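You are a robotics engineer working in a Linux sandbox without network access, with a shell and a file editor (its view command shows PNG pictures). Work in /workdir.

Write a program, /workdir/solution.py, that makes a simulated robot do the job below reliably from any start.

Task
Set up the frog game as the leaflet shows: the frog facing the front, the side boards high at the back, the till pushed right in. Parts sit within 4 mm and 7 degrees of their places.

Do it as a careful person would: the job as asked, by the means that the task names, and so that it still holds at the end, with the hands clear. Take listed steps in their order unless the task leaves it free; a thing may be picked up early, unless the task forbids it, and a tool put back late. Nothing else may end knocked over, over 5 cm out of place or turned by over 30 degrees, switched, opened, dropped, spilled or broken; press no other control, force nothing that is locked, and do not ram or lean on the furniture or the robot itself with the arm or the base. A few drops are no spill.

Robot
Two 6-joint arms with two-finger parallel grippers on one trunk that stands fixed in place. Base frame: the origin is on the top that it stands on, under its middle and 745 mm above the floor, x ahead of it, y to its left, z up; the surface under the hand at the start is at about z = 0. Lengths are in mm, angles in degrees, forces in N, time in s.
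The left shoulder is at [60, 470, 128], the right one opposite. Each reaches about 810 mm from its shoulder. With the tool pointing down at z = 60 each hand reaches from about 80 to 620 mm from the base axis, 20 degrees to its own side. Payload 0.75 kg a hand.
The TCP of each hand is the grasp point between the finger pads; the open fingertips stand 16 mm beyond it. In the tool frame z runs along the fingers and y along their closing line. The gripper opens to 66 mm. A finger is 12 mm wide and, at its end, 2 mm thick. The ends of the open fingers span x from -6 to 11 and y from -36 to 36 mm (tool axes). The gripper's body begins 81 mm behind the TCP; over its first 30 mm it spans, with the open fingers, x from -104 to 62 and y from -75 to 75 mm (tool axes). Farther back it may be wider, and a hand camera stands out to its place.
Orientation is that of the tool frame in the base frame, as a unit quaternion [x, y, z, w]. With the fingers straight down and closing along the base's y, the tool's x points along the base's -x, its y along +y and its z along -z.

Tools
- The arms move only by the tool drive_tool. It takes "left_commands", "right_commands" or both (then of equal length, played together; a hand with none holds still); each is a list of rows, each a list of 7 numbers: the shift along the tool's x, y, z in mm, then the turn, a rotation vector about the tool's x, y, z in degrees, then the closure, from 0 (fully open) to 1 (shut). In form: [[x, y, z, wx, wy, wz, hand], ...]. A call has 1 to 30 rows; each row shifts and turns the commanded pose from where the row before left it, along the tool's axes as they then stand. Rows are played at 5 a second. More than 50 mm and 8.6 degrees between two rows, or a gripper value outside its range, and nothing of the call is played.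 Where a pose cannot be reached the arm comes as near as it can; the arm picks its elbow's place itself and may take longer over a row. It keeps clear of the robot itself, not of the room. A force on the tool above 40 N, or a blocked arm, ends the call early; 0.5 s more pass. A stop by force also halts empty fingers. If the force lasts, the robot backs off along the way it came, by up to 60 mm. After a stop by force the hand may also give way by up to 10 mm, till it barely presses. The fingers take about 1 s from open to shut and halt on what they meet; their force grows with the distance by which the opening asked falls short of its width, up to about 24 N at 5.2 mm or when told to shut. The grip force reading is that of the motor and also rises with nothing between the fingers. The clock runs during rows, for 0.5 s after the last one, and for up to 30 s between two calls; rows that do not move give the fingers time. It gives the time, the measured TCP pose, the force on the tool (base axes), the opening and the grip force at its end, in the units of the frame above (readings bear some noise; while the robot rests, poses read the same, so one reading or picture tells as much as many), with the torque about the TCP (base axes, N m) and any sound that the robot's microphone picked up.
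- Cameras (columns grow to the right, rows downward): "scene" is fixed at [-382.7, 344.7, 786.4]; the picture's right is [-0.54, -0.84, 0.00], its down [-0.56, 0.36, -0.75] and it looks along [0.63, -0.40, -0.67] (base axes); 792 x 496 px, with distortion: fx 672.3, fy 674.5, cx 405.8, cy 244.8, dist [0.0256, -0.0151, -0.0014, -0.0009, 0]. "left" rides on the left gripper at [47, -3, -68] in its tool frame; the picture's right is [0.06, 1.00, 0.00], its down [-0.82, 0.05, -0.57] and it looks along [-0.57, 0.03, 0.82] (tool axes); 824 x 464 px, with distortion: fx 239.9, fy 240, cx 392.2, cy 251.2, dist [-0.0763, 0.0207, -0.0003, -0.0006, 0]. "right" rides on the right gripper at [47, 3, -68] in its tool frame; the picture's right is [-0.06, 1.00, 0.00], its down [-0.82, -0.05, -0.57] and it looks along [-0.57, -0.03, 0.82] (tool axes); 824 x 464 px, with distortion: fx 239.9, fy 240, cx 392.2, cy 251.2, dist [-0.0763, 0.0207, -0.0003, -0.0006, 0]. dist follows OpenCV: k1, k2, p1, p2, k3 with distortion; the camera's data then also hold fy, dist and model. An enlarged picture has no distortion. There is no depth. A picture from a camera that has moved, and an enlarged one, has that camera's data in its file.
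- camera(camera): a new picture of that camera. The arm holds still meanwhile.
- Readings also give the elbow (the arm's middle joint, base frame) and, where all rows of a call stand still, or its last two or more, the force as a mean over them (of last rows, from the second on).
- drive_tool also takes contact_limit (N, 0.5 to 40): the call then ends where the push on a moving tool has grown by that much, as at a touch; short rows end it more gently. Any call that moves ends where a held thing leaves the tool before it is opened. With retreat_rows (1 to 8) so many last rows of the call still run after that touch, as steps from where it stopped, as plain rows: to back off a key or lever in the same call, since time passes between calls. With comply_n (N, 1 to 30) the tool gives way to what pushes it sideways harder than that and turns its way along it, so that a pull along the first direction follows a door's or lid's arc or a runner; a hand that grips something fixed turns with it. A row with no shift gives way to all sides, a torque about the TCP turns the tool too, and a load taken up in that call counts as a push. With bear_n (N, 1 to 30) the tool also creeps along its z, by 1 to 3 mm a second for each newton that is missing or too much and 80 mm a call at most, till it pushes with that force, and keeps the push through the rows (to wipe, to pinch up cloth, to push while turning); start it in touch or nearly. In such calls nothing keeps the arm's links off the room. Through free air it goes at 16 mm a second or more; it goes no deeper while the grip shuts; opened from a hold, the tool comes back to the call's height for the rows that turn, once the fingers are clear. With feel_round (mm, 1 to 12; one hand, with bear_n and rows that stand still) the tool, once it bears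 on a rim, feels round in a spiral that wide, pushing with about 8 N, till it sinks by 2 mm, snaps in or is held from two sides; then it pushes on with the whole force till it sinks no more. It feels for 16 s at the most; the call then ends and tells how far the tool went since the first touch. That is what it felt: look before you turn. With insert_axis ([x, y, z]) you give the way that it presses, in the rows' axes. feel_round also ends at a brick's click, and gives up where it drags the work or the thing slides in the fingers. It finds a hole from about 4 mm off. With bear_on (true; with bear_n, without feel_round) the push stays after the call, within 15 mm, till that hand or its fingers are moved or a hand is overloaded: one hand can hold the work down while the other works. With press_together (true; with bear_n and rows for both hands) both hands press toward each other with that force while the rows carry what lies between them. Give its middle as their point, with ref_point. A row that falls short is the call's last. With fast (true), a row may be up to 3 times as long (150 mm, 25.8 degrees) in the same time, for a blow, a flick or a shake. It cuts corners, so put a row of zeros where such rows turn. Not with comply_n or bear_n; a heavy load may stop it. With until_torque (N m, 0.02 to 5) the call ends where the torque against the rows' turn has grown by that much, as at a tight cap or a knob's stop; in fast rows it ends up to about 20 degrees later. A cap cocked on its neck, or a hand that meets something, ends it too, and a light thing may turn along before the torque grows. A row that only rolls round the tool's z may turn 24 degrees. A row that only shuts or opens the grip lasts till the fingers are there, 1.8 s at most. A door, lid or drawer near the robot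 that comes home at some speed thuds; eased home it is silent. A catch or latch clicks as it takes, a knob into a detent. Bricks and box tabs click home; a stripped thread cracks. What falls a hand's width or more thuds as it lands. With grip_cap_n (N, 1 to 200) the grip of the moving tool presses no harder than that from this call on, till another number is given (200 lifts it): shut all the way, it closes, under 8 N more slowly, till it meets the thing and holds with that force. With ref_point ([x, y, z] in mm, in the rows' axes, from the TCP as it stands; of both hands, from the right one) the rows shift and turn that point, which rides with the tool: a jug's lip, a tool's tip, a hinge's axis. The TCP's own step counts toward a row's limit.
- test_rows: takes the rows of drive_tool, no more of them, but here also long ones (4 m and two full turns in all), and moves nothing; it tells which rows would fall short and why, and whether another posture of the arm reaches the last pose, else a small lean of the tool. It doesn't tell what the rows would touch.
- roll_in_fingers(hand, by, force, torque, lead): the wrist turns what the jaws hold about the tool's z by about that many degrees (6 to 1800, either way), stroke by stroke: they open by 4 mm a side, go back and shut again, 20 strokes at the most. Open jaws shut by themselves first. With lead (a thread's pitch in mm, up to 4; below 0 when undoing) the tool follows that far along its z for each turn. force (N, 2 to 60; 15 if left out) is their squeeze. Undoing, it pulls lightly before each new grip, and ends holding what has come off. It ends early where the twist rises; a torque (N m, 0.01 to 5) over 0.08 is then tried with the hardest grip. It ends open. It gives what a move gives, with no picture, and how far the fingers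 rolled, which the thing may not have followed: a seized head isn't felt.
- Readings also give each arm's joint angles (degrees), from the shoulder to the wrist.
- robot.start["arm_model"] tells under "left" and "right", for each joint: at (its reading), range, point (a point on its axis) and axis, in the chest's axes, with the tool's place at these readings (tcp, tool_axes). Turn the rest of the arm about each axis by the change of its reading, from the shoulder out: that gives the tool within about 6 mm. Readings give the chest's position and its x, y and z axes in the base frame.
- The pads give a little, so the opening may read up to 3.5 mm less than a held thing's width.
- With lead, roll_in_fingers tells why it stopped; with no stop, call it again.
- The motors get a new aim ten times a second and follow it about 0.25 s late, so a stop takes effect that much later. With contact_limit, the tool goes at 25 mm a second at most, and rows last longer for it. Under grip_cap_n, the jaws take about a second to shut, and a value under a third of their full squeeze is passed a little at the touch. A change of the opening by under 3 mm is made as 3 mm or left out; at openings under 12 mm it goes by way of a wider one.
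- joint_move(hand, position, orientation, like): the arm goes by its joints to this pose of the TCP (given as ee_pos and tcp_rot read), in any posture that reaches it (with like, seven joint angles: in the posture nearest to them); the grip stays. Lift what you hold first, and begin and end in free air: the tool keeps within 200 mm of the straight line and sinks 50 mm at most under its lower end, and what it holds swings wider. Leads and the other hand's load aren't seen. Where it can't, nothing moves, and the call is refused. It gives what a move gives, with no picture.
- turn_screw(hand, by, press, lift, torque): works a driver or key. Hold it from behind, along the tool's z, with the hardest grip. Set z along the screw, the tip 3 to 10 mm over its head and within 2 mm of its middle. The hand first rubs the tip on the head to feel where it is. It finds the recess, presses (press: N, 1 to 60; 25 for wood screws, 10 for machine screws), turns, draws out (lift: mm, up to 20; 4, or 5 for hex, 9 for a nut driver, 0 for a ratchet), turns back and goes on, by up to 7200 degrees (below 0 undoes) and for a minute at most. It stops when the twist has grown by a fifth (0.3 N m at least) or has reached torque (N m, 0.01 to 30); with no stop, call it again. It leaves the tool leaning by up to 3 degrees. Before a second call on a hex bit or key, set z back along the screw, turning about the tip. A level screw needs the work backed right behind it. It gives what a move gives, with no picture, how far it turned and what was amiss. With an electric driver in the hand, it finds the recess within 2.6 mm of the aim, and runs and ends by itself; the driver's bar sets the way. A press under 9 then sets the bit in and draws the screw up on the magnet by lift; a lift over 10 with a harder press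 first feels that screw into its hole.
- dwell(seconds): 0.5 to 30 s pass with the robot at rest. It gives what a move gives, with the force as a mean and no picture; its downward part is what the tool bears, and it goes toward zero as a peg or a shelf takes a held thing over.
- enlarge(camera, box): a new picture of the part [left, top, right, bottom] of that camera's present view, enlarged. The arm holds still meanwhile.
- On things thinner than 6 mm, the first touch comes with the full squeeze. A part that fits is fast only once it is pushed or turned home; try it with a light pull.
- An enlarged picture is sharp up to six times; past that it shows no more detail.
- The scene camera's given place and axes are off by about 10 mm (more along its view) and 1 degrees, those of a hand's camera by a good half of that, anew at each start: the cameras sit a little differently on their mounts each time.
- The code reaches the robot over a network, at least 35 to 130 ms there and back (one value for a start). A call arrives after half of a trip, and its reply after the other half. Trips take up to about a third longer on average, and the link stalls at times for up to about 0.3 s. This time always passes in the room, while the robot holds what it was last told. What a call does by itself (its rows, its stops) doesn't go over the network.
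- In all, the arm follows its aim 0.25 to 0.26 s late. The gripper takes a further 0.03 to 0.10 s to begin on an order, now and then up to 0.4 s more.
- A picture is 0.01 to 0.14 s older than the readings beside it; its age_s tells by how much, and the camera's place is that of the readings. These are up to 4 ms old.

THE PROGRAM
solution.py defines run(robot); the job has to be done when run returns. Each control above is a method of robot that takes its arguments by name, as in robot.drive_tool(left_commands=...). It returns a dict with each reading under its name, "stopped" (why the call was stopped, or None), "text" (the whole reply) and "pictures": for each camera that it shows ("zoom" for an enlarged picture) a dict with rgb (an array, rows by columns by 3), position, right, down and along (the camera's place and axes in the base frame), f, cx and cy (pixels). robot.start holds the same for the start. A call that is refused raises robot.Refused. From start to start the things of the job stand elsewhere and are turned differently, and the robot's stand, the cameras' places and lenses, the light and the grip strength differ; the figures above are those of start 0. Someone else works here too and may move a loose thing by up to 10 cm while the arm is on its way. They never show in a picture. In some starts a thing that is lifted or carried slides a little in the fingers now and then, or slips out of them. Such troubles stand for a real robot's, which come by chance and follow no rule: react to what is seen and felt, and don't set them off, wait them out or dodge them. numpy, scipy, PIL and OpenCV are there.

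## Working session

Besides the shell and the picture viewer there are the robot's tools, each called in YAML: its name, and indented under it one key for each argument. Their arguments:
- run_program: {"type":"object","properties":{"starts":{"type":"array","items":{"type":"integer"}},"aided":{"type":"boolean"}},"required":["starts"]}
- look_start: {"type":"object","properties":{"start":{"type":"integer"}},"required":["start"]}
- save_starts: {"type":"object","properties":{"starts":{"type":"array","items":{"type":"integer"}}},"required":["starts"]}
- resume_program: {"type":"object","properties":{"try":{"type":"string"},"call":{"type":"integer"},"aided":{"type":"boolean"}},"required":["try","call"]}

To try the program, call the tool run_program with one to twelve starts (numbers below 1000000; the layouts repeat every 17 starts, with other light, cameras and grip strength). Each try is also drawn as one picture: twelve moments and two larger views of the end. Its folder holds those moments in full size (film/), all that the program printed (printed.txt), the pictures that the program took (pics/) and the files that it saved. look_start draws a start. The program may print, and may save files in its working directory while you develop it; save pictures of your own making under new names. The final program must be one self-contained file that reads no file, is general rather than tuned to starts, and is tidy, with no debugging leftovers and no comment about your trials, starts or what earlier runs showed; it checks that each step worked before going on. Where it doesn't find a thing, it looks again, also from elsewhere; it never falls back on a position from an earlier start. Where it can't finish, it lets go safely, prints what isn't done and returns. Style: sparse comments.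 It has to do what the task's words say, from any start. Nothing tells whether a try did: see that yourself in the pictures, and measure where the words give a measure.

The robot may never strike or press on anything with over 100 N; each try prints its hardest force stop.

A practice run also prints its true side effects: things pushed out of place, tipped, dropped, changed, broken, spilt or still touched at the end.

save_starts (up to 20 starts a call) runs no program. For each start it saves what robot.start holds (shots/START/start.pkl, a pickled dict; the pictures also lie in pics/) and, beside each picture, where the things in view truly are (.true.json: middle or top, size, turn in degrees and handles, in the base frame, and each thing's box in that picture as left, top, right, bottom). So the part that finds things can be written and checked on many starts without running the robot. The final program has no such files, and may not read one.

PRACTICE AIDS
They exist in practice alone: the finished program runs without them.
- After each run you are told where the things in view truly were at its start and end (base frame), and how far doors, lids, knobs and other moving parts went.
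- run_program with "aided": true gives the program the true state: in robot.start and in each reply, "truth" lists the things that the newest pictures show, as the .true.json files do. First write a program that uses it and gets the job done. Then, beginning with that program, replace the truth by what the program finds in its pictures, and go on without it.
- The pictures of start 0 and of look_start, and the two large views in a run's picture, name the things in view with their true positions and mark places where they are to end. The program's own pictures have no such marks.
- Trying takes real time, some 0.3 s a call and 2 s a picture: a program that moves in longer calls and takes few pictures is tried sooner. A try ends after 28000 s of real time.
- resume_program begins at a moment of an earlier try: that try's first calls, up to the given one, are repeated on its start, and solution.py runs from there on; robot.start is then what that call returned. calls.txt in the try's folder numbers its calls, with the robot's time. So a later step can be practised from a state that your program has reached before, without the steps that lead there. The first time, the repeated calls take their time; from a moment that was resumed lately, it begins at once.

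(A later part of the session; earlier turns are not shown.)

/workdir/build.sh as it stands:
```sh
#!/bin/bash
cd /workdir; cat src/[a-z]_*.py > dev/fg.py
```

```bash
cd /workdir; cat src/i_game.py
```

```text
# ---------------------------------------------------------------- handling the parts

class Hands(Table):
    """Picks parts up, passes them on, and puts them in their seats."""

    def taking_cost(self, arm, part, grasp, things):
        tool = part.T @ grasp.T
        cost = grasp.cost + arm.strain([tool, above(tool, 70)]) if tool[2, 2] < -0.2 else np.inf
        if cost < np.inf:
            hand = arm.hand_points(grasp.opening)
            tips = hand[:, 2] > 0
            cost += crowding(things + [(TABLE, np.eye(4))], apply(tool, hand[~tips]))
            cost += crowding(things, apply(tool, hand[tips]), 7)
        return cost

    def seating(self, arm, part, tool, opening):
        """The cost of seating the part with the tool at this pose in its frame, and the better seat."""
        hand, things, options = arm.hand_points(opening), self.obstacles(part), []
        for seat in part.seats:
            first, last = (self.cabinet @ seat @ part.way[k] @ tool for k in (0, -1))
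            cost = arm.strain([shift(z=30) @ first, first, last])
            if cost < np.inf:
                P = np.vstack([apply(T, hand[hand[:, 2] < 0]) for T in (first, last)])
                cost += crowding(things, P) if room(things, P) > 1 and MAST.distance(P) > 10 else np.inf
            options.append((cost, seat))
        return min(options, key=lambda o: o[0])

    def choose(self, part, arms, things, direct=True, indirect=True):
        """The best arm and grasp: one that leads straight to the seat, or else one for moving the part."""
        options = []
        for arm in arms:
            for grasp in part.grasps if direct else ():
                cost = self.taking_cost(arm, part, grasp, things) + 40 * (arm.hand != part.hand)
                if cost < np.inf:
                    options.append((cost + self.seating(arm, part, grasp.T, grasp.opening)[0], arm, grasp))
            for grasp in part.passing if indirect else ():
                askew = 0 if part in self.boards else 180 - tilt_of(grasp.T)
                options.append((self.taking_cost(arm, part, grasp, things) + 110 + 0.6 * askew, arm, grasp))
        cost, arm, grasp = min(options, key=lambda o: o[0], default=(np.inf, None, None))
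        if cost == np.inf:
            raise Trouble(f"there is no grasp for the {part.name}")
        log("plan", part.name, cost, arm.hand, grasp.T[:3, 3], to_vec(inv(turn(y=180)) @ grasp.T)[3:], grasp.width)
        return arm, grasp

    def close_on(self, arm, part, grasp):
        arm.grasp, hold = grasp, inv(arm.T) @ part.T
        arm.grip(0)
        log("grasp off", to_vec(hold @ grasp.T), "width", arm.width)
        if not arm.holds():
            part.lost = not self.other(arm).held
            raise Trouble(f"the {part.name} was not gripped")
        arm.held, arm.hold = part, grasp.squared(hold)
        part.racked, part.views = False, []

    def let_go(self, arm):
        part, arm.held = arm.held, None
        part.T = arm.T @ arm.hold
        arm.grip(min(arm.grasp.opening, arm.grasp.width + 12))
        arm.rise(40)
        arm.bias = np.zeros(6)

    def pick(self, part, direct=True):
        """Lifts the part and returns the arm that has it."""
        grasp = None
        try:
            for _ in range(4):
                before = part.T
                arm, grasp = self.choose(part, self.arms, self.obstacles(part), direct)
                self.park(self.other(arm))
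                arm.opening = grasp.opening
                self.travel(arm, above(part.T @ grasp.T, 65))
                self.refit(arm, part)
                if norm(to_vec(inv(before) @ part.T)) < 8:
                    break
            arm.approach(above(part.T @ grasp.T, 35))
            self.refit(arm, part)
            arm.go(part.T @ grasp.T, 8)
            self.close_on(arm, part, grasp)
        except Trouble:
            for other in set(part.grasps + part.passing) if grasp else ():
                other.cost += 25 * np.exp(-(norm(to_vec(inv(grasp.T) @ other.T)) / 20) ** 2)
            raise
        arm.rise(50)
        return arm

    def set_down(self, arm, things=()):
        """Puts the held part on a free patch of the table, as nearly upright as may be; a board as nearly flat."""
        part, things, body = arm.held, self.obstacles() + list(things), arm.body()
        now, hand = arm.T @ arm.hold, arm.hand_points(arm.grasp.opening)
        T = turn(x=90) if part in self.boards else np.eye(4)
        axis = unit(np.cross((T @ inv(arm.hold))[:3, 2], (0, 0, -1)))
        for tilt in range(0, 180, 3):
            tool = part.model.grounded(turn(*tilt * axis) @ T) @ inv(arm.hold)
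            if apply(tool, hand[hand[:, 2] < 0])[:, 2].min() > 6 and tool[2, 2] < -0.6:
                break
        options = []
        for x, y, yaw in product(range(200, 440, 30), range(190, 460, 30), range(-180, 180, 45)):
            goal = flat(x, y * arm.side, yaw_of(now) + yaw) @ tool
            options.append((0.1 * norm(goal[:2, 3] - now[:2, 3]) + 0.2 * abs(yaw), goal))
        goal = cheapest(options, lambda G: arm.strain([G, shift(z=70) @ G]), lambda G: crowding(things, apply(G, body), 40))
        if goal is None:
            raise Trouble(f"there is no room for the {part.name}")
        log("set down", part.name, tilt, goal[:3, 3])
        self.travel(arm, shift(z=45) @ goal)
        arm.go(shift(z=-2) @ goal, 8)
        self.let_go(arm)
        part.T, part.lost = flat(*(goal @ arm.hold)[:2, 3], yaw_of(goal @ arm.hold)) @ part.rest, tilt > 0

    def hand_over(self, giver):
        """Passes a board to the other hand, clear of the table's things, and returns that arm."""
        part, taker, things = giver.held, self.other(giver), self.obstacles()
        direct = taker.hand == part.hand
        in_hand = [(model, inv(giver.T @ giver.hold) @ T) for model, T in giver.things()[:3]]
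        choice = [g for g in (part.grasps if direct else part.passing) if g.width < 10
                  and (not direct or self.seating(taker, part, g.T, g.opening)[0] < np.inf)]
        grasp = min(choice, key=lambda g: g.cost + crowding(in_hand, apply(g.T, taker.hand_points(g.opening)), 25))
        holds = ((giver, inv(giver.hold), giver.body()), (taker, grasp.T, taker.hand_points(grasp.opening)))
        options = [(0.1 * z + 0.03 * abs(y) + 0.03 * abs(abs(yaw) - 90) + 0.7 * abs(roll), flat(x, y, yaw, z) @ turn(x=roll))
                   for x, y, z, yaw, roll in product((170, 210, 250, 290), (-40, 0, 40), (135, 160, 185, 210),
                                                     range(-170, 180, 20), range(-45, 46, 15))]
        T = cheapest(options, lambda T: sum(a.strain([T @ G, above(T @ G, 70)]) for a, G, _ in holds),
                     lambda T: sum(crowding(things, apply(T @ G, P), 35) for _, G, P in holds))
        if T is None:
            raise Trouble(f"the hands cannot meet to pass the {part.name}")
        log("meeting", T[:3, 3], yaw_of(T), tilt_of(T))
        at_meeting = giver.things(giver.solve(T @ inv(giver.hold)))
        self.watch(taker, part.model, T, T[:3, 1], things + at_meeting + giver.things(), apply(T, (0, 0, 30)))
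        self.travel(giver, T @ inv(giver.hold))
        self.sight([giver, taker], part)
        giver.go(T @ inv(giver.hold), 15)
        self.sight([giver, taker], part)
        _, grasp = self.choose(part, [taker], things + giver.things()[:3], direct, not direct)
        taker.opening = grasp.opening
        self.travel(taker, above(part.T @ grasp.T, 60))
        taker.approach(above(part.T @ grasp.T, 35))
        taker.go(part.T @ grasp.T, 8)
        self.close_on(taker, part, grasp)
        self.let_go(giver)
        self.park(giver)
        return taker

    def off_course(self, part, step=np.eye(4)):
        """How far the part's keys are from where this step of its way wants them, in the seat's axes."""
        return apply(inv(self.cabinet @ part.seat) @ part.T, part.keys) - apply(step, part.keys)

    def sits(self, part, slack=0.0):
        misses = [apply(inv(self.cabinet) @ part.T, part.keys) - apply(seat, part.keys) for seat in part.seats]
        log("sits", part.name, min(misses, key=lambda m: norm(m).max()).ravel())
        return norm(np.array(misses)).max(1).min() < part.play + slack

    def follow(self, arms, part, step, slack):
        """Takes the held part to a step of its way, with a second push if it lags a little. Tells whether it got there."""
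        x, _, z = apply(step, part.keys[1]) - part.keys[1]
        arm, pressing, push = arms[0], (max(x, 0), 0, min(z, 0)), np.zeros(3)
        for allowed in (slack - 1, slack):
            arm.go(self.cabinet @ part.seat @ shift(*push) @ step @ inv(arm.hold), 5)
            self.sight(arms, part)
            lags = self.off_course(part, step) + pressing
            log("step", lags.ravel(), arm.force)
            lag = max(np.maximum(lags, (-np.inf, -np.inf, 0)), key=norm)
            if not allowed < norm(lag) < 7.8:
                break
            push = -np.clip(lag, -3, 3)
        return norm(lag) < slack

    def insert(self, arms, part, aside):
        """Lines the held part up and takes it along its way. Where it doesn't get in, it comes back out."""
        arm, done = arms[0], False
        first, *steps = [shift(*aside) @ step for step in part.way]
        for _ in range(3):
            arm.approach(self.cabinet @ part.seat @ first @ inv(arm.hold), apply(arm.hold, part.keys), 1.0)
            self.sight(arms, part)
            miss = self.off_course(part, first)
            log("lined up", miss.ravel(), aside)
            if norm(miss[:, :2]).max() < 1.3 and np.abs(miss[:, 2]).max() < 3:
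                break
        outside = arm.fk(arm.aim)
        try:
            done = all(self.follow(arms, part, step, 6.5 if step is steps[-1] else 4.4) for step in steps)
        finally:
            if not done and arm.holds():
                arm.go(outside, 8)
        return done

    def place(self, arm, part):
        arms, T = [arm, self.other(arm)], self.cabinet @ part.seat @ part.way[0]
        tool, path = T @ inv(arm.hold), None
        things = [t for G in (tool, shift(z=30) @ tool, self.cabinet @ part.seat @ part.way[-1] @ inv(arm.hold))
                  for t in arm.things(arm.reach(G))]
        target = apply(T, (part.keys.mean(0) + part.model.skin.mean(0)) / 2)
        watch = lambda: self.watch(arms[1], part.model, T, tool[:3, 1], self.obstacles() + things + arm.things(), target)
        if abs(arm.T[1, 3]) > 150:
            watch()
            path = self.route(arm, arm.reach(shift(z=30) @ tool))
        if path:
            arm.play(path)
        else:
            self.park(arms[1])
            self.travel(arm, shift(z=30) @ tool)
            watch()
        self.sight(arms, part)
        if not any(self.insert(arms, part, aside) for aside in ((0, 0), (0, 0), (0, -1), (0, 1), (-1, 0))):
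            raise Trouble(f"the {part.name} does not go in")
        self.let_go(arm)
        if part is self.till:
            self.push_home(arms)
        else:
            self.sight(arms, part)

    def in_bay(self):
        miss = self.off_course(self.till)
        return not self.till.lost and miss[:, 1].min() > -76 and np.abs(miss[:, [0, 2]]).max() < 12

    def push_home(self, arms):
        """Pushes at the till's front with the shut fingers till it meets the cabinet."""
        arm, till = arms[0], self.till
        arm.opening, seat, options = 0, self.cabinet @ till.seat, []
        hand, things = arm.hand_points(0), self.obstacles(till) + arms[1].things()
        for yaw, lean in product((0, 90, 180, -90), range(-20, 21, 10)):
            tool = down(26, 0, 20, yaw, lean) @ shift(-3, 0, -16)
            P = apply(tool, hand)
            tool = shift(y=-8 - P[P[:, 2] < 42, 1].max()) @ tool
            ends = [seat @ shift(y=y) @ tool for y in (self.off_course(till)[:, 1].min() - 14, 0)]
            cost = arm.strain([shift(z=z) @ G for G in ends for z in (0, 60)])
            options.append((cost + crowding(things, np.vstack([apply(G, hand) for G in ends]), 25), tool))
        tool = min(options, key=lambda o: o[0])[1]
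        at = lambda y, z=0: self.cabinet @ till.seat @ shift(0, y, z) @ tool
        for beyond in (3, 6, 10):
            out = self.off_course(till)[:, 1].min() - 12
            arm.opening = 0
            self.travel(arm, at(out, 50))
            arm.go(at(out), 10)
            arm.go(at(beyond), 4)
            short = (inv(self.cabinet) @ (arm.T - at(0)))[1, 3]
            log("pushed", to_vec(inv(at(0)) @ arm.T), arm.force, short)
            arm.go(at(min(short, 0) - 15), 8)
            arm.rise(50)
            till.T = self.cabinet @ till.seat @ shift(y=min(short, 0))
            arm.grip(40)
            self.sight(arms, till)
            if self.off_course(till)[:, 1].min() > -1.5:
                return


# ---------------------------------------------------------------- the job

POST, PIVOT = np.array([131.1, -84.5, TOP + 22]), np.array([-54.0, 35.0])
UP = np.array([0, 0, 1])


class Game(Hands):
    def turned(self, angle):
        """The cabinet as it stands after a pull at its front right post has turned it by the angle."""
        return self.cabinet @ shift(*PIVOT) @ turn(z=angle) @ shift(*-PIVOT)

    def watch_cabinet(self, arm, things):
        self.watch(arm, CABINET, self.cabinet, UP, self.obstacles() + things, apply(self.cabinet, TOP * UP))

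    def turn_cabinet(self, wanted):
        """Turns the cabinet by its front right post till wanted(), the angle still to go, is used up."""
        arm, options = self.right, []
        for grasp in grasps(CABINET, shift(*POST), 10, ALONG, 15, 32, leans=range(-30, 31, 10)):
            ends = [T @ grasp.T for T in (self.cabinet, self.turned(wanted()))]
            cost = grasp.cost + arm.strain([shift(z=z) @ G for G in ends for z in (0, 70)])
            options.append((cost + crowding(self.obstacles(), apply(ends[0], HAND), 25), grasp))
        grasp = arm.grasp = min(options, key=lambda o: o[0])[1]
        self.park(self.left)
        arm.opening = grasp.opening
        self.travel(arm, shift(z=70) @ self.cabinet @ grasp.T)
        self.watch_cabinet(self.left, [t for a in (0, wanted()) for t in arm.things(arm.reach(self.turned(a) @ grasp.T))]
                           + arm.things())
        self.sight(self.arms)
        arm.approach(shift(z=40) @ self.cabinet @ grasp.T)
        arm.go(self.cabinet @ grasp.T, 8)
        arm.grip(0)
        log("post", arm.width, wanted())
        if not arm.holds():
            raise Trouble("the cabinet's post was not gripped")
        lever = POST[:2] - PIVOT
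        for _ in range(14):
            angle = np.clip(wanted(), -7, 7)
            if abs(angle) < 1:
                break
            goal, before = self.turned(angle) @ grasp.T, arm.T[:3, 3]
            goal[:3, 3] += arm.fk(arm.aim)[:3, 3] - (self.cabinet @ grasp.T)[:3, 3]
            arm.go(goal, 6)
            dx, dy, _ = (arm.T[:3, 3] - before) @ self.cabinet[:3, :3]
            self.move_cabinet(self.turned(np.degrees((lever[0] * dy - lever[1] * dx) / (lever @ lever))))
            self.sight(self.arms, loose=3)
            log("turned", angle, self.cabinet[:2, 3], yaw_of(self.cabinet), arm.force, arm.T[:3, 3] - arm.fk(arm.aim)[:3, 3])
        arm.go(arm.T, 6)
        arm.grip(grasp.opening)
        arm.rise(70)
        self.sight(self.arms, loose=3)

    def clear_lane(self):
        """The robot's own mast may stand where the till has to start from; then the cabinet is turned away."""
        till = self.till
        lane = np.vstack([apply(till.seat @ step, TILL.skin) for step in till.way])

        def wanted(gap=12):
            return next((a for a in range(45) if MAST.distance(apply(self.turned(a), lane)) > gap), 45)

        if wanted(8) > 0:
            swept = [(CABINET, self.turned(a)) for a in np.linspace(0, wanted() + 3, 5)]
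            if room(swept, apply(till.T, TILL.skin)) < 30:
                self.set_down(self.pick(till, direct=False), swept)
            self.turn_cabinet(wanted)

    def turn_back(self, start):
        """Brings the cabinet back near to where it stood, as far as the mast lets it."""
        knob = apply(self.till.seat, TILL.skin)

        def wanted(distance=36, angle=20):
            near = lambda T: norm(T[:2, 3] - start[:2, 3]) < distance and abs(yaw_of(inv(start) @ T)) < angle
            stop = lambda T: near(T) or MAST.distance(apply(T, knob)) < 8
            return next((a for a in range(0, -45, -1) if stop(self.turned(a))), 0)

        if wanted(43, 25) < 0:
            self.turn_cabinet(wanted)

    def fit_in(self, part):
        """Takes the part one stage on, from wherever it is."""
        arm = next((a for a in self.arms if a.held), None)
        if arm is None:
            if part.lost:
                self.find(part)
                part.seated = self.sits(part)
            if part is self.till and self.in_bay():
                self.park(self.left)
                self.watch(self.left, TILL, part.T, UP, self.obstacles() + self.right.things(), part.T[:3, 3])
                self.push_home(self.arms)
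                part.seated = self.sits(part)
                return
            if part.seated:
                return
            if part is self.till:
                self.clear_lane()
            arm = self.pick(part)
        cost, part.seat = self.seating(arm, part, inv(arm.hold), arm.grasp.opening)
        if cost < np.inf:
            self.place(arm, part)
            part.seated = self.sits(part)
            part.lost = not (part.seated or part is self.till)
        elif part in self.boards and part.passing:
            self.hand_over(arm)
        else:
            self.set_down(arm)

    def recover(self):
        """Takes stock after a trouble and gets the hands clear. Small parts are put down for a new grasp."""
        for arm in self.arms:
            arm.read(arm.robot.dwell(seconds=1))
            if arm.held and not arm.holds():
                part, arm.held = arm.held, None
                part.T = arm.T @ arm.hold
                part.lost = not (part is self.till and self.in_bay())
        for arm in self.arms:
            close = arm.opening == 0 or room(self.things(), apply(arm.T, arm.body())) < 40
            if not arm.held:
                arm.grip(min(arm.width + 14, OPEN))
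            if close:
                with suppress(Trouble):
                    arm.rise(70)
        for arm in self.arms:
            if not arm.held:
                self.park(arm)
        if self.astray:
            self.find_cabinet_again()
        for arm in self.arms:
            if arm.held and arm.held not in self.boards:
                self.set_down(arm)

    def attempt(self, step, *args):
        """Runs a step, and recovers if it fails. Tells whether it went without trouble."""
        for action in [lambda: step(*args)] + [self.recover] * 3:
            try:
                action()
                return action != self.recover
            except (Trouble, ValueError, self.left.robot.Refused) as trouble:
                print(str(trouble)[:150])
                log("" if isinstance(trouble, Trouble) else __import__("traceback").format_exc())
                log("TROUBLE" + "2" * (action == self.recover), trouble)
        return False

    def inspect(self):
        """Looks at the game from both sides and notes which parts have left their places."""
        for arm in self.arms:
            self.park(arm)
        for arm in self.arms:
            self.watch_cabinet(arm, self.other(arm).things())
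        for part in self.parts:
            if part.seated and part is not self.till:
                try:
                    self.sight(self.arms, part)
                    part.lost = not self.sits(part, 2.5)
                except Trouble:
                    part.lost = True
                part.seated = not part.lost

    def free_hands(self):
        for arm in self.arms:
            if arm.held:
                self.set_down(arm)

    def get_bearings(self):
        self.cabinet = calibrate(self.arms)

    def assemble(self):
        if not any(self.attempt(self.get_bearings) for _ in range(2)):
            return
        start = self.cabinet
        self.attempt(self.survey, self.parts[:4] + [self.till])
        self.attempt(self.find_rack)
        for _ in range(3):
            for part in self.parts:
                failures = 0
                for _ in range(10):
                    if not part.seated and failures < 5:
                        log("=====", part.name)
                        failures += not self.attempt(self.fit_in, part)
                any(self.attempt(self.free_hands) for _ in range(3))
            any(self.attempt(self.turn_back, start) for _ in range(2))
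            log("===== inspect")
            self.attempt(self.inspect)
            if all(part.seated for part in self.parts):
                break
        log("cabinet moved", to_vec(inv(start) @ self.cabinet))


def run(robot):
    game = Game(robot)
    game.assemble()
    for arm in game.arms:
        game.attempt(game.park, arm)
    missing = [part.name for part in game.parts if not part.seated]
    print("Not in place: " + ", ".join(missing) if missing else "The frog game is set up.")
    return game  # DEV
```

```bash
cd /workdir; cat src/e_arm.py src/g_parts.py; cat dev/one.py dev/evalparts.py dev/evalshow.py
```

```text
# ---------------------------------------------------------------- the arms

JOINTS = [0, 1, 3, 4, 5, 6]
OPEN, WRIST = 66.0, (0, 0, -200)


class Trouble(Exception):
    """A step has not worked."""


class Arm:
    """One arm. Its poses are the true ones: the read joint angles plus calibrated offsets."""

    def __init__(self, robot, hand):
        start, model = robot.start, robot.start["arm_model"][hand]
        self.robot, self.hand, self.side = robot, hand, 1 if hand == "left" else -1
        chest = from_axes(start["chest position"], start["chest axes"])
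        self.links, last = [], np.eye(4)
        for j in JOINTS:
            axis = Rotation.align_vectors([model["axis"][j]], [[0, 0, 1]])[0].as_matrix()
            joint = chest @ pose(model["point"][j], axis)
            self.links.append(inv(last) @ joint @ flat(0, 0, -model["at"][j]))
            last = joint
        self.links = np.array(self.links + [inv(last) @ chest @ from_axes(model["tcp"], model["tool_axes"])])
        self.shoulder, self.outward = apply(chest, model["point"][1]), turn(x=180 * (self.links[4, 2, 3] < 0))
        self.home, self.limits = np.array(model["at"])[JOINTS], np.array(model["range"])[JOINTS]
        self.misreadings = [Frame(np.eye(4), [1e-3] * 5 + [2.5]) for _ in JOINTS]
        self.offsets, self.bias, self.lead = np.zeros(6), np.zeros(6), np.zeros(6)
        self.opening, self.berth = OPEN, down(230, 340 * self.side, 240)
        self.held, self.grasp, self.hold = None, None, None
        self.trail, self.gains = [], []
        self.read(start)
        self.aim, self.command = self.q, self.T
        self.mount = Frame(inv(self.T) @ camera_pose(start["pictures"][hand]), (5, 0.6))

    def frames(self, q):
        turns = np.tile(np.eye(4), (7, 1, 1))
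        c, s = np.cos(np.radians(q)), np.sin(np.radians(q))
        turns[:6, 0, 0], turns[:6, 0, 1], turns[:6, 1, 0], turns[:6, 1, 1] = c, -s, s, c
        F = self.links @ turns
        for k in range(1, 7):
            F[k] = F[k - 1] @ F[k]
        return F

    def fk(self, q):
        return self.frames(q)[-1]

    def ik(self, T):
        """Sets joint after joint: three bring the wrist to its place and three turn the tool."""
        q, wrist = self.home.copy(), apply(T, WRIST) - self.shoulder
        for joint in (0, 2, 1, 3, 4, 5) * 2:
            F = self.frames(q)
            have, want = apply(F[6], WRIST) - self.shoulder, wrist
            if joint == 2:
                upper, fore = norm(F[2, :3, 3] - self.shoulder), norm(F[2, :3, 3] - self.shoulder - have)
                bend = lambda v: np.arccos(np.clip((v @ v - upper ** 2 - fore ** 2) / (2 * upper * fore), -1, 1))
                q[2] += np.degrees(bend(want) - bend(have))
                continue
            if joint == 3:
                have, want = F[4, :3, 2], np.cross(F[4, :3, 3] - F[3, :3, 3], T[:3, 2])
            elif joint > 3:
                have, want = (G[:3, 2 if joint == 4 else 0] for G in (F[6], T))
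            (a, b, _), (c, d, _) = have @ F[joint, :3, :3], want @ F[joint, :3, :3]
            q[joint] = wrap(q[joint] + np.degrees(np.arctan2(a * d - b * c, a * c + b * d)))
        return q

    def stretch(self, T):
        return norm(apply(T, WRIST) - self.shoulder)

    def spans(self, T):
        """Whether the arm is neither stretched nor cramped with the tool at T."""
        return self.stretch(T) < 598 and norm((apply(T, [WRIST, (0, 0, 0)]) - self.shoulder)[:, :2]).min() > 120

    def solve(self, T):
        """The joint angles for a pose, or None where the arm doesn't reach it with ease."""
        if self.spans(T):
            q = self.ik(T)
            if q[4] > 15 and (np.abs(q - self.offsets - self.limits.mean(1)) < np.ptp(self.limits, axis=1) / 2 - 4).all():
                return q

    def strain(self, poses):
        """A cost that grows as any of the poses comes near the arm's limits; inf beyond them."""
        angles = [self.solve(T) for T in poses]
        if any(q is None for q in angles):
            return np.inf
        roll = max(abs(q[5]) for q in angles)
        return 0.01 * roll + max(roll - 160, 0) + 0.7 * max(max(map(self.stretch, poses)) - 572, 0)

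    def bearing(self, p):
        d = p[:2] - self.shoulder[:2]
        return np.degrees(np.arctan2(d[1], d[0]))

    def gaze(self, target, distance, yaw, lean=0.0):
        """The pose that has the target in the clear part of the picture. At yaw 0 it looks out along the arm."""
        bearing = self.bearing(target)
        T = down(0, 0, 0, bearing + self.side * yaw, lean)
        T = shift(*(target - apply(T, np.array([47, 0, -68]) + distance * np.array([-0.24, 0, 0.97])))) @ T
        for _ in range(12):
            if self.spans(T):
                break
            T = shift(*apply(flat(0, 0, bearing), (-15, 0, 0))) @ T
        return T

    def read(self, reply):
        value = lambda name: reply[f"{self.hand}_{name}"]
        tool = pose(value("ee_pos"), Rotation.from_quat(value("tcp_rot")).as_matrix())
        self.q = self.ik(tool) + self.offsets
        self.T, self.width, self.force = self.fk(self.q), value("width"), np.array(value("contact_force"))

    def adopt_calibration(self):
        change = np.array([to_vec(f.T)[5] for f in self.misreadings]) - self.offsets
        self.offsets, self.aim, self.q = self.offsets + change, self.aim + change, self.q + change
        self.T = self.fk(self.q)

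    def chain(self):
        """The frames that lead to the tool, with each joint's offset free."""
        frames = []
        for link, angle, misreading in zip(self.links, self.q - self.offsets, self.misreadings):
            frames += [Frame(link @ flat(0, 0, angle)), misreading]
        return frames + [Frame(self.links[-1])]

    def order(self, q):
        """The pose to command for these joint angles, allowing for the joints' sag and friction."""
        F = self.frames(q)
        load = np.array([0.7, 0.95, 0.45]) @ np.cross(F[1, :3, 2], F[[2, 4, 6], :3, 3] - F[1, :3, 3])[:, 2]
        sag = np.array([0, -0.00142 * load, 0.4, 0, 0, 0])
        friction = np.array([0.13, 0.2 + 0.0007 * abs(load), 0.38, 0.11, 0.16, 0.19])
        return self.fk(q - self.offsets - sag + self.bias + self.lead * friction)

    def anchor(self):
        """Rows are steps from the commanded pose, so that pose has to be set outright first."""
        self.aim, self.lead, self.bias = self.q, np.zeros(6), np.zeros(6)
        self.command = self.order(self.aim)
        try:
            self.read(self.robot.joint_move(hand=self.hand, position=self.command[:3, 3].tolist(),
                                            orientation=Rotation.from_matrix(self.command[:3, :3]).as_quat().tolist()))
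        except self.robot.Refused:
            self.command = self.fk(self.q - self.offsets)

    def play(self, path):
        """Runs through joint angles, a row each."""
        rows = []
        for q in path:
            self.lead, self.aim = np.clip(self.lead + 10 * (q - self.aim), -1, 1), q
            step = inv(self.command) @ self.order(q)
            size = to_vec(step)
            for left in range(int(max(norm(size[:3]) / 45, norm(size[3:]) / 8)) + 1, 0, -1):
                row = to_vec(step) / left
                step, self.command = inv(to_pose(row)) @ step, self.command @ to_pose(row)
                rows.append(row.tolist() + [float(1 - self.opening / OPEN)])
        for k in range(0, len(rows), 30):
            reply = self.robot.drive_tool(**{self.hand + "_commands": rows[k:k + 30]})
            self.read(reply)
            if reply["stopped"] or "out of reach" in reply["text"]:
                self.anchor()
                raise Trouble(f"the {self.hand} arm was stopped: {reply['stopped'] or 'out of reach'}")
        if self.held and not self.holds():
            raise Trouble(f"the {self.held.name} has slipped out of the fingers")

    def admits(self, path):
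        """Whether the robot, which keeps clear of itself, would let the arm run through these joint angles."""
        poses = [self.command] + [self.order(q) for q in path[(len(path) - 1) % (len(path) // 30 + 1)::len(path) // 30 + 1]]
        rows = [to_vec(inv(a) @ b).tolist() + [float(1 - self.opening / OPEN)] for a, b in zip(poses, poses[1:])]
        return "every row is in reach" in self.robot.test_rows(**{self.hand + "_commands": rows})["text"]

    def holds(self):
        return max(self.grasp.width - 6, 0.8) < self.width < self.grasp.width + 3

    def reach(self, goal):
        q = self.solve(goal)
        if q is None:
            raise Trouble(f"the {self.hand} arm does not reach")
        return q

    def line(self, goal, step, start=None):
        """Joint angles along a straight line of the TCP, starting and ending gently."""
        a, b = self.aim if start is None else start, self.reach(goal)
        p, d = self.fk(a)[:3, 3], goal[:3, 3] - self.fk(a)[:3, 3]
        n = int(1.5 * max(norm(d), 5 * np.abs(b - a).max()) / step) + 1
        shares = 0.5 - 0.5 * np.cos(np.pi * np.arange(1, n + 1) / n)
        return [self.ik(pose(p + s * d, self.fk(a + s * (b - a))[:3, :3])) for s in shares] + [b]

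    def sweep(self, a, b, step):
        """Joint angles straight from a to b, starting and ending gently."""
        n = int(1.5 * max(norm(self.fk(a)[:3, 3] - self.fk(b)[:3, 3]), 5 * np.abs(b - a).max()) / step) + 1
        return [a + s * (b - a) for s in 0.5 - 0.5 * np.cos(np.pi * np.arange(1, n + 1) / n)]

    def go(self, goal, step=35):
        self.play(self.line(goal, step))

    def approach(self, goal, points=((0, 0, 0),), tolerance=1.7):
        """Comes down to the goal, again and again, learning the joints' sag, till points of the tool are in place."""
        # Every joint moves on the way down, so friction always holds it back by the same amount.
        high = self.reach(shift(z=20) @ goal) + [0.6, 0, 0, 0.6, 0, 0.6]
        for attempt in range(4):
            if attempt:
                self.bias = self.bias + 0.7 * (self.aim - self.q)
            self.play(self.line(self.fk(high), 20) + self.line(goal, 6, high))
            miss = apply(self.T, points) - apply(goal, points)
            log("  approach", miss.ravel())
            if norm(miss[:, :2]).max() < tolerance and np.abs(miss[:, 2]).max() < 2:
                break

    def grip(self, opening):
        self.opening = opening
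        self.play([self.aim] * 7)

    def rise(self, height):
        """Draws the tool back upwards, as far as it reaches."""
        for share in (1, 0.7, 0.4):
            goal = above(self.fk(self.aim), share * height)
            if self.solve(goal) is not None:
                return self.go(goal, 15)

    def hand_points(self, opening):
        return np.vstack([HAND] + [(FINGER + (0, opening / 2, 0)) * (1, s, 1) for s in (-1, 1)])

    def body(self):
        """Points on the hand, and on what it holds, in the tool's frame."""
        points = self.hand_points(max(self.width, self.opening))
        return np.vstack([points, apply(self.hold, self.held.model.skin)]) if self.held else points

    def points(self, q, body):
        """The body's points and the forearm's, in the base frame."""
        F = self.frames(q)
        return np.vstack([apply(F[6], body), apply(F[3] @ self.outward, SLEEVE)])

    def things(self, q=None):
        """The hand, the forearm and the load as models with their poses."""
        F = self.frames(self.q if q is None else q)
        things = [(BODY, F[6]), (finger_model(round(self.width)), F[6]), (FOREARM, F[3] @ self.outward)]
        return things + ([(self.held.model, F[6] @ self.hold)] if self.held else [])

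    def look(self):
        self.read(self.robot.dwell(seconds=0.5))
        picture = self.robot.camera(camera=self.hand)["pictures"][self.hand]
        view = View(picture, [Frame(self.T, (0.7, 0.15)), Frame(self.mount.T)])
        view.add(finger_model(self.width), view.chain[:1], fitted=False)
        if len(self.gains) < 10:
            self.gains.append(view.gains())
        view.rgb *= np.median(self.gains, 0)
        return view


# ---------------------------------------------------------------- the parts, their grasps and their ways in

LEANS, ALL_ROUND = range(-40, 41, 10), range(-170, 181, 10)
ALONG, ACROSS = (90, -90), (0, 180)


class Grasp:
    """A tool pose in a part's frame, the width that the jaws meet there, and how little it is liked."""

    def __init__(self, T, width, opening, cost):
        self.T, self.width, self.opening, self.cost = T, width, opening, cost

    def squared(self, hold):
        """A part's pose in the tool's frame, once the pads have centred it and set it straight."""
        return to_pose(to_vec(hold @ self.T) * [1, 0, 1, 0, 1, 0]) @ inv(self.T)


def grasps(model, site, depth, yaws, width, opening, cost=0.0, leans=LEANS):
    """Grasps down the site's z axis, with the pads on the site and the fingertips depth beyond it."""
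    found, fingers = [], finger_model(width + 4)
    for yaw, lean in product(yaws, leans):
        T = site @ down(0, 0, 0, yaw, lean) @ shift(-3, 0, depth - 16 - 0.07 * min(abs(lean), 40))
        P = apply(inv(T), model.skin)
        if BODY.distance(P) > 6 and fingers.distance(P) > 0:
            found.append(Grasp(T, width, opening, cost + 0.3 * abs(lean)))
    return found


class Part:
    """seat: its place on the cabinet. way: the poses by which it gets there, from the seat.

    keys: its points that have to meet the cabinet. rest: how it stands before the job.
    passing: the grasps for moving it elsewhere first. views: pictures of it, where it lies askew.
    """

    def __init__(self, name, model, hand, seat, way, keys, grasps, rest=np.eye(4), twofold=True):
        self.name, self.model, self.hand, self.way, self.rest = name, model, hand, way, rest
        self.grasps = self.passing = grasps
        self.seats = [seat, seat @ turn(z=180)][:1 + twofold]
        self.seat, self.keys, self.play = seat, np.array(keys, float), 3.2
        self.yaws, self.tumbles = range(0, 180 if twofold else 360, 15), model.tumbles()
        self.T, self.views = None, []
        self.lost, self.racked, self.seated = True, False, False

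    def note(self, T, views=()):
        self.T, self.views, self.lost = T, list(views), False


def board(name, model, hand, seat, slot, grasps, passing):
    """One end goes in first and is brought up to the end of its slot; then the other end fits."""
    end = model.bounds[1, 0]
    tilted = lambda x, z: shift(end + x, 0, z) @ turn(y=np.degrees(7.5 / end)) @ shift(-end)
    way = [tilted(-3.7, 38), tilted(-3.7, 23), tilted(2, 23), shift(3, 0, 21), shift(z=-2)]
    part = Part(name, model, hand, seat, way, [(-end, 0, 0), (end, 0, 0)], grasps, shift(0, slot, 9), model is BACK)
    part.passing, part.play, part.racked = passing, 6.5, True
    part.tumbles = [model.grounded(turn(x=lean)) for lean in range(-90, 91, 18)]
    return part


def side_board(side, x, slot):
    faces = grasps(SIDE, shift(8, 0, 49), 14, ACROSS, 6, 26)
    faces += grasps(SIDE, shift(-36, 0, 40), 13, [180], 6, 26, leans=(30, 35, 40))
    passing = grasps(SIDE, shift(64, 0, 61), 14, [0], 6, 26, leans=(15, 20))
    for (along, width), face in product(((-22, 56), (-50, 50)), (90, -90)):
        edges = shift(along, 0, width / 2) @ turn(y=-6.4) @ turn(x=face)
        passing += grasps(SIDE, edges, 4, ACROSS, width, 66, 20 - 0.5 * along, (-20, 0, 20))
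    return board(f"{side} side board", SIDE, side, flat(x, 0, 90, TOP), slot, faces, passing)


def bridge(side, x):
    choice = grasps(BRIDGE, shift(z=37), 19, ACROSS, 18, 40)
    choice += grasps(BRIDGE, shift(z=19), 6, ALONG, 45, 62, 20, range(-110, 111, 10))
    for leg in (-21, 21):
        choice += grasps(BRIDGE, shift(leg, 0, 16), 8, ACROSS, 18, 36, 25, ALL_ROUND)
    return Part(f"{side} bridge", BRIDGE, "right", shift(x, -60, TOP), lowered(17, 4.5, -2), ends(29), choice)


def till():
    """Its right back corner goes in first and is brought up to the bay's wall; then the left one fits."""
    cornered = lambda x, y, yaw, z=4.5: flat(50 + x, y, yaw, z) @ shift(-50, -84)
    way = [cornered(-4, -7, 6), cornered(-4, 10, 6), cornered(2.3, 10, 6), cornered(1.7, 24, 0), cornered(0, 53, 0, 2)]
    right, left = (grasps(TILL, shift(20 * s, -4, 30), 12, ACROSS, 8, 28)
                   + grasps(TILL, shift(48 * s, 18, 27), 12, ALONG, 4, 24, 10) for s in (1, -1))
    part = Part("till", TILL, "right", shift(0, -110, 9), way, [(-50, 84, 0), (50, 84, 0)], right, twofold=False)
    part.passing = right + left
    return part


def ends(x):
    return [(-x, 0, 0), (x, 0, 0)]


def lowered(*heights):
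    return [shift(z=z) for z in heights]


def game_parts():
    """The parts in the leaflet's order."""
    frog = Part("frog", FROG, "right", shift(0, 35, TOP), lowered(17, 4.5, -2), ends(20),
                grasps(FROG, shift(z=7), 4, ALONG, 54, 66, 0, ALL_ROUND)
                + grasps(FROG, shift(z=7), 4, ACROSS, 56, 66, 25, ALL_ROUND), twofold=False)
    wheel = Part("paddle wheel", WHEEL, "right", shift(0, -60, TOP + 24), lowered(27, 15, 6, -2), ends(21),
                 grasps(WHEEL, shift(), 9, ALONG, 58, 66, 0, range(-70, 71, 10))
                 + grasps(WHEEL, shift(), 12, ACROSS, 29, 48, 15, range(-70, 71, 10)), shift(z=14.5))
    tops = [g for x, z in ((0, 101), (30, 98), (-30, 98), (55, 94), (-55, 94))
            for g in grasps(BACK, shift(x, 0, z), 14, ACROSS, 6, 26, 0.25 * abs(x))]
    back = board("back board", BACK, "left", shift(0, 100.2, TOP), -42, tops, [])
    return [frog, wheel, bridge("left", -85), bridge("right", 85), back,
            side_board("right", 131.1, 0), side_board("left", -131.1, 42), till()]


from resight import *
import resight
run=sys.argv[1]; 
for code in sys.argv[3:]:
    exec(code,fg.__dict__); rec=[]; M=[0]; sight0=Game.sight; fit0=fg.fit; V=[0]
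    def f2(views,*a): V[0]=views; return fit0(views,*a)
    fg.fit=f2
    fg.log=lambda *a: M.__setitem__(0,[x[0] for x in a[1]]) if a[0]=='sight' else 0
    def sight(g,arms,part):
        if len(rec)>=5: raise Trouble()
        sight0(g,arms,part)
        S=[a.look.__defaults__[0] for a in arms]; tr=S[0]['truth']+S[1]['truth']; c=[t for t in tr if 'cabinet' in t['name']]; t=[t for t in tr if 'till' in t['name']][0]
        C=flat(*c[0]['centre'][:2],c[0]['yaw']); est=inv(g.cabinet)@arms[0].T@arms[0].hold
        e=apply(est,part.model.middle)-apply(inv(C),t['centre']); rec.append(e)
        if len(rec) in (2,5): print(code,e,M[0],*[to_vec(inv(v.chain[0].prior)@v.chain[0].T) for v in V[0]])
    Game.sight=sight; replay('/workdir/runs/'+run,sys.argv[2]); Game.sight=sight0; fg.fit=fit0
"""replays sights against the truth: python evalparts.py tag half names [code]"""
from resight import *
import resight,off
if len(sys.argv)>4: exec(sys.argv[4],fg.__dict__)
runs=sorted(glob.glob('/workdir/runs/026_*'))+sorted(glob.glob('/workdir/runs/024_*'))
KEY={'frog':'brass frog','paddle wheel':'paddle wheel','till':'token till','back board':'back board'}
sight0=Game.sight; OUT={}
for run in runs[int(sys.argv[2])::2]:
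    if '024_start516' in run or '024_start520' in run: continue
    for name in sys.argv[3].split(','):
        rec=[]; M=[0]; key=KEY.get(name,name.split(' ',1)[-1])
        fg.log=lambda *a: M.__setitem__(0,a[1][1][0]) if a[0]=='sight' else 0
        def sight(g,arms,part):
            try: sight0(g,arms,part)
            finally:
                S=[a.look.__defaults__[0] for a in arms]; s=S[0]; tr=S[0]['truth']+S[1]['truth']; c=[t for t in tr if 'cabinet' in t['name']]
                b=[t for t in tr if key in t['name']]
                if c and b:
                    C=flat(*c[0]['centre'][:2],c[0]['yaw']); est=inv(g.cabinet)@arms[0].T@arms[0].hold
                    mid=apply(est,part.model.middle); t=min(b,key=lambda t:norm(apply(inv(C),t['centre'])-mid))
                    rec.append((s['n'],*(mid-apply(inv(C),t['centre'])),0 if 'wheel' in name else tilt_of(est)-t['tilt'],M[0]))
        Game.sight=sight
        replay(run,name); OUT[run[-12:],name]=np.array(rec)
pickle.dump(OUT,open(f'/tmp/ev_{sys.argv[1]}_{sys.argv[2]}.pkl','wb'))
import sys,pickle,numpy as np; np.set_printoptions(suppress=True,precision=2,linewidth=200)
for tag in sys.argv[1:]:
    O={}
    for h in '01': O.update(pickle.load(open(f'/tmp/ev_{tag}_{h}.pkl','rb')))
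    for name in sorted({k[1] for k in O}):
        E=np.vstack([v for k,v in O.items() if k[1]==name and len(v)]); m=np.median(E[:,1:5],0); D=E[:,1:5]-m
        print(f'{tag:6s}{name:17s}',len(E),'med',m,'rms',np.sqrt((D**2).mean(0)),'pos>2.5:',(np.linalg.norm(D[:,:3],axis=1)>2.5).sum(),'tilt>3.5:',(abs(D[:,3])>3.5).sum(),'share %.2f <.4: %d'%(E[:,5].mean(),(E[:,5]<0.4).sum()))
```

```bash
cd /workdir; ./build.sh; cd dev; ls /tmp/ev_* ; export OMP_NUM_THREADS=1; (timeout 550 python one.py 026_start532 till "WATCHER=(2.,.4)" "WATCHER=(5.,1.)" "WATCHER=(5.,1.);HOLDER=(2.,.4)" > /tmp/o1 2>&1 &  timeout 550 python one.py 026_start517 till "WATCHER=(2.,.4)" "WATCHER=(5.,1.)" "WATCHER=(5.,1.);HOLDER=(2.,.4)" > /tmp/o2 2>&1; wait); cat /tmp/o1 /tmp/o2
```

```text
/tmp/ev_new2_0.pkl
/tmp/ev_new2_1.pkl
/tmp/ev_new_0.pkl
/tmp/ev_new_1.pkl
/tmp/ev_old2_0.pkl
/tmp/ev_old2_1.pkl
WATCHER=(2.,.4) [-4.77 -2.78  0.77] [0.67, 0.63, 0.57] [ 0.33  0.14 -0.1  -0.04  0.03  0.01] [ 2.23 -1.64 -0.46  0.43  0.21  0.1 ]
WATCHER=(2.,.4) [-1.97 -0.34 -0.21] [0.75, 0.64, 0.76] [ 0.71  0.    1.09 -0.02  0.01  0.01] [ 1.86 -3.42 -1.36  0.35 -0.16 -0.21]
WATCHER=(5.,1.) [-6.13 -1.82  0.29] [0.63, 0.86, 0.73] [ 0.19  0.06  0.31 -0.01  0.08  0.  ] [ 3.63 -0.34 -6.87  1.54 -0.09 -0.04]
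WATCHER=(5.,1.) [-0.49 -1.1  -0.01] [0.72, 0.79, 0.68] [ 0.48 -0.04  0.82  0.02  0.    0.  ] [ 3.63 -3.74 -2.78  0.5  -0.42 -0.14]
WATCHER=(5.,1.);HOLDER=(2.,.4) [-6.01 -1.24  0.01] [0.64, 0.84, 0.75] [ 0.7   0.2   0.4  -0.16  0.48  0.08] [ 2.69 -0.86 -6.29  1.38  0.1  -0.44]
WATCHER=(5.,1.);HOLDER=(2.,.4) [ 0.53 -2.6  -0.63] [0.85, 0.78, 0.42] [ 0.76  0.65 -0.36 -0.18  0.1   0.  ] [ 4.89 -4.61 -3.45  0.58 -0.5  -0.29]
WATCHER=(2.,.4) [ 1.12 -0.67 -0.09] [0.73, 0.8, 0.41] [ 0.97  0.11  0.27 -0.03 -0.05  0.1 ] [ 2.46 -2.12 -4.22  0.4   0.08 -0.26]
WATCHER=(2.,.4) [ 0.49 -1.06 -0.43] [0.75, 0.81, 0.31] [ 0.64  0.13  0.39 -0.04 -0.03  0.06] [ 2.51 -2.64 -4.04  0.32  0.09 -0.27]
WATCHER=(5.,1.) [ 0.3  -1.57  0.36] [0.69, 0.81, 0.62] [ 0.52  0.14  0.05 -0.02 -0.03  0.06] [ 2.23  0.28 -7.15  0.94  0.39 -0.44]
WATCHER=(5.,1.) [ 1.52 -2.72  0.56] [0.78, 0.81, 0.6] [ 0.04  0.27 -0.14  0.01  0.01 -0.03] [ 3.06  1.82 -9.14  1.18  0.26 -0.24]
WATCHER=(5.,1.);HOLDER=(2.,.4) [-1.   -2.06  0.56] [0.7, 0.81, 0.64] [ 1.37  0.89 -0.29  0.03 -0.01 -0.03] [-0.16  1.91 -8.17  1.22  0.89 -0.36]
WATCHER=(5.,1.);HOLDER=(2.,.4) [ 1.56 -2.85  0.69] [0.76, 0.79, 0.61] [ 0.44  1.29 -0.2   0.08  0.09 -0.15] [ 2.19  1.05 -9.07  1.11  0.29 -0.32]
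```

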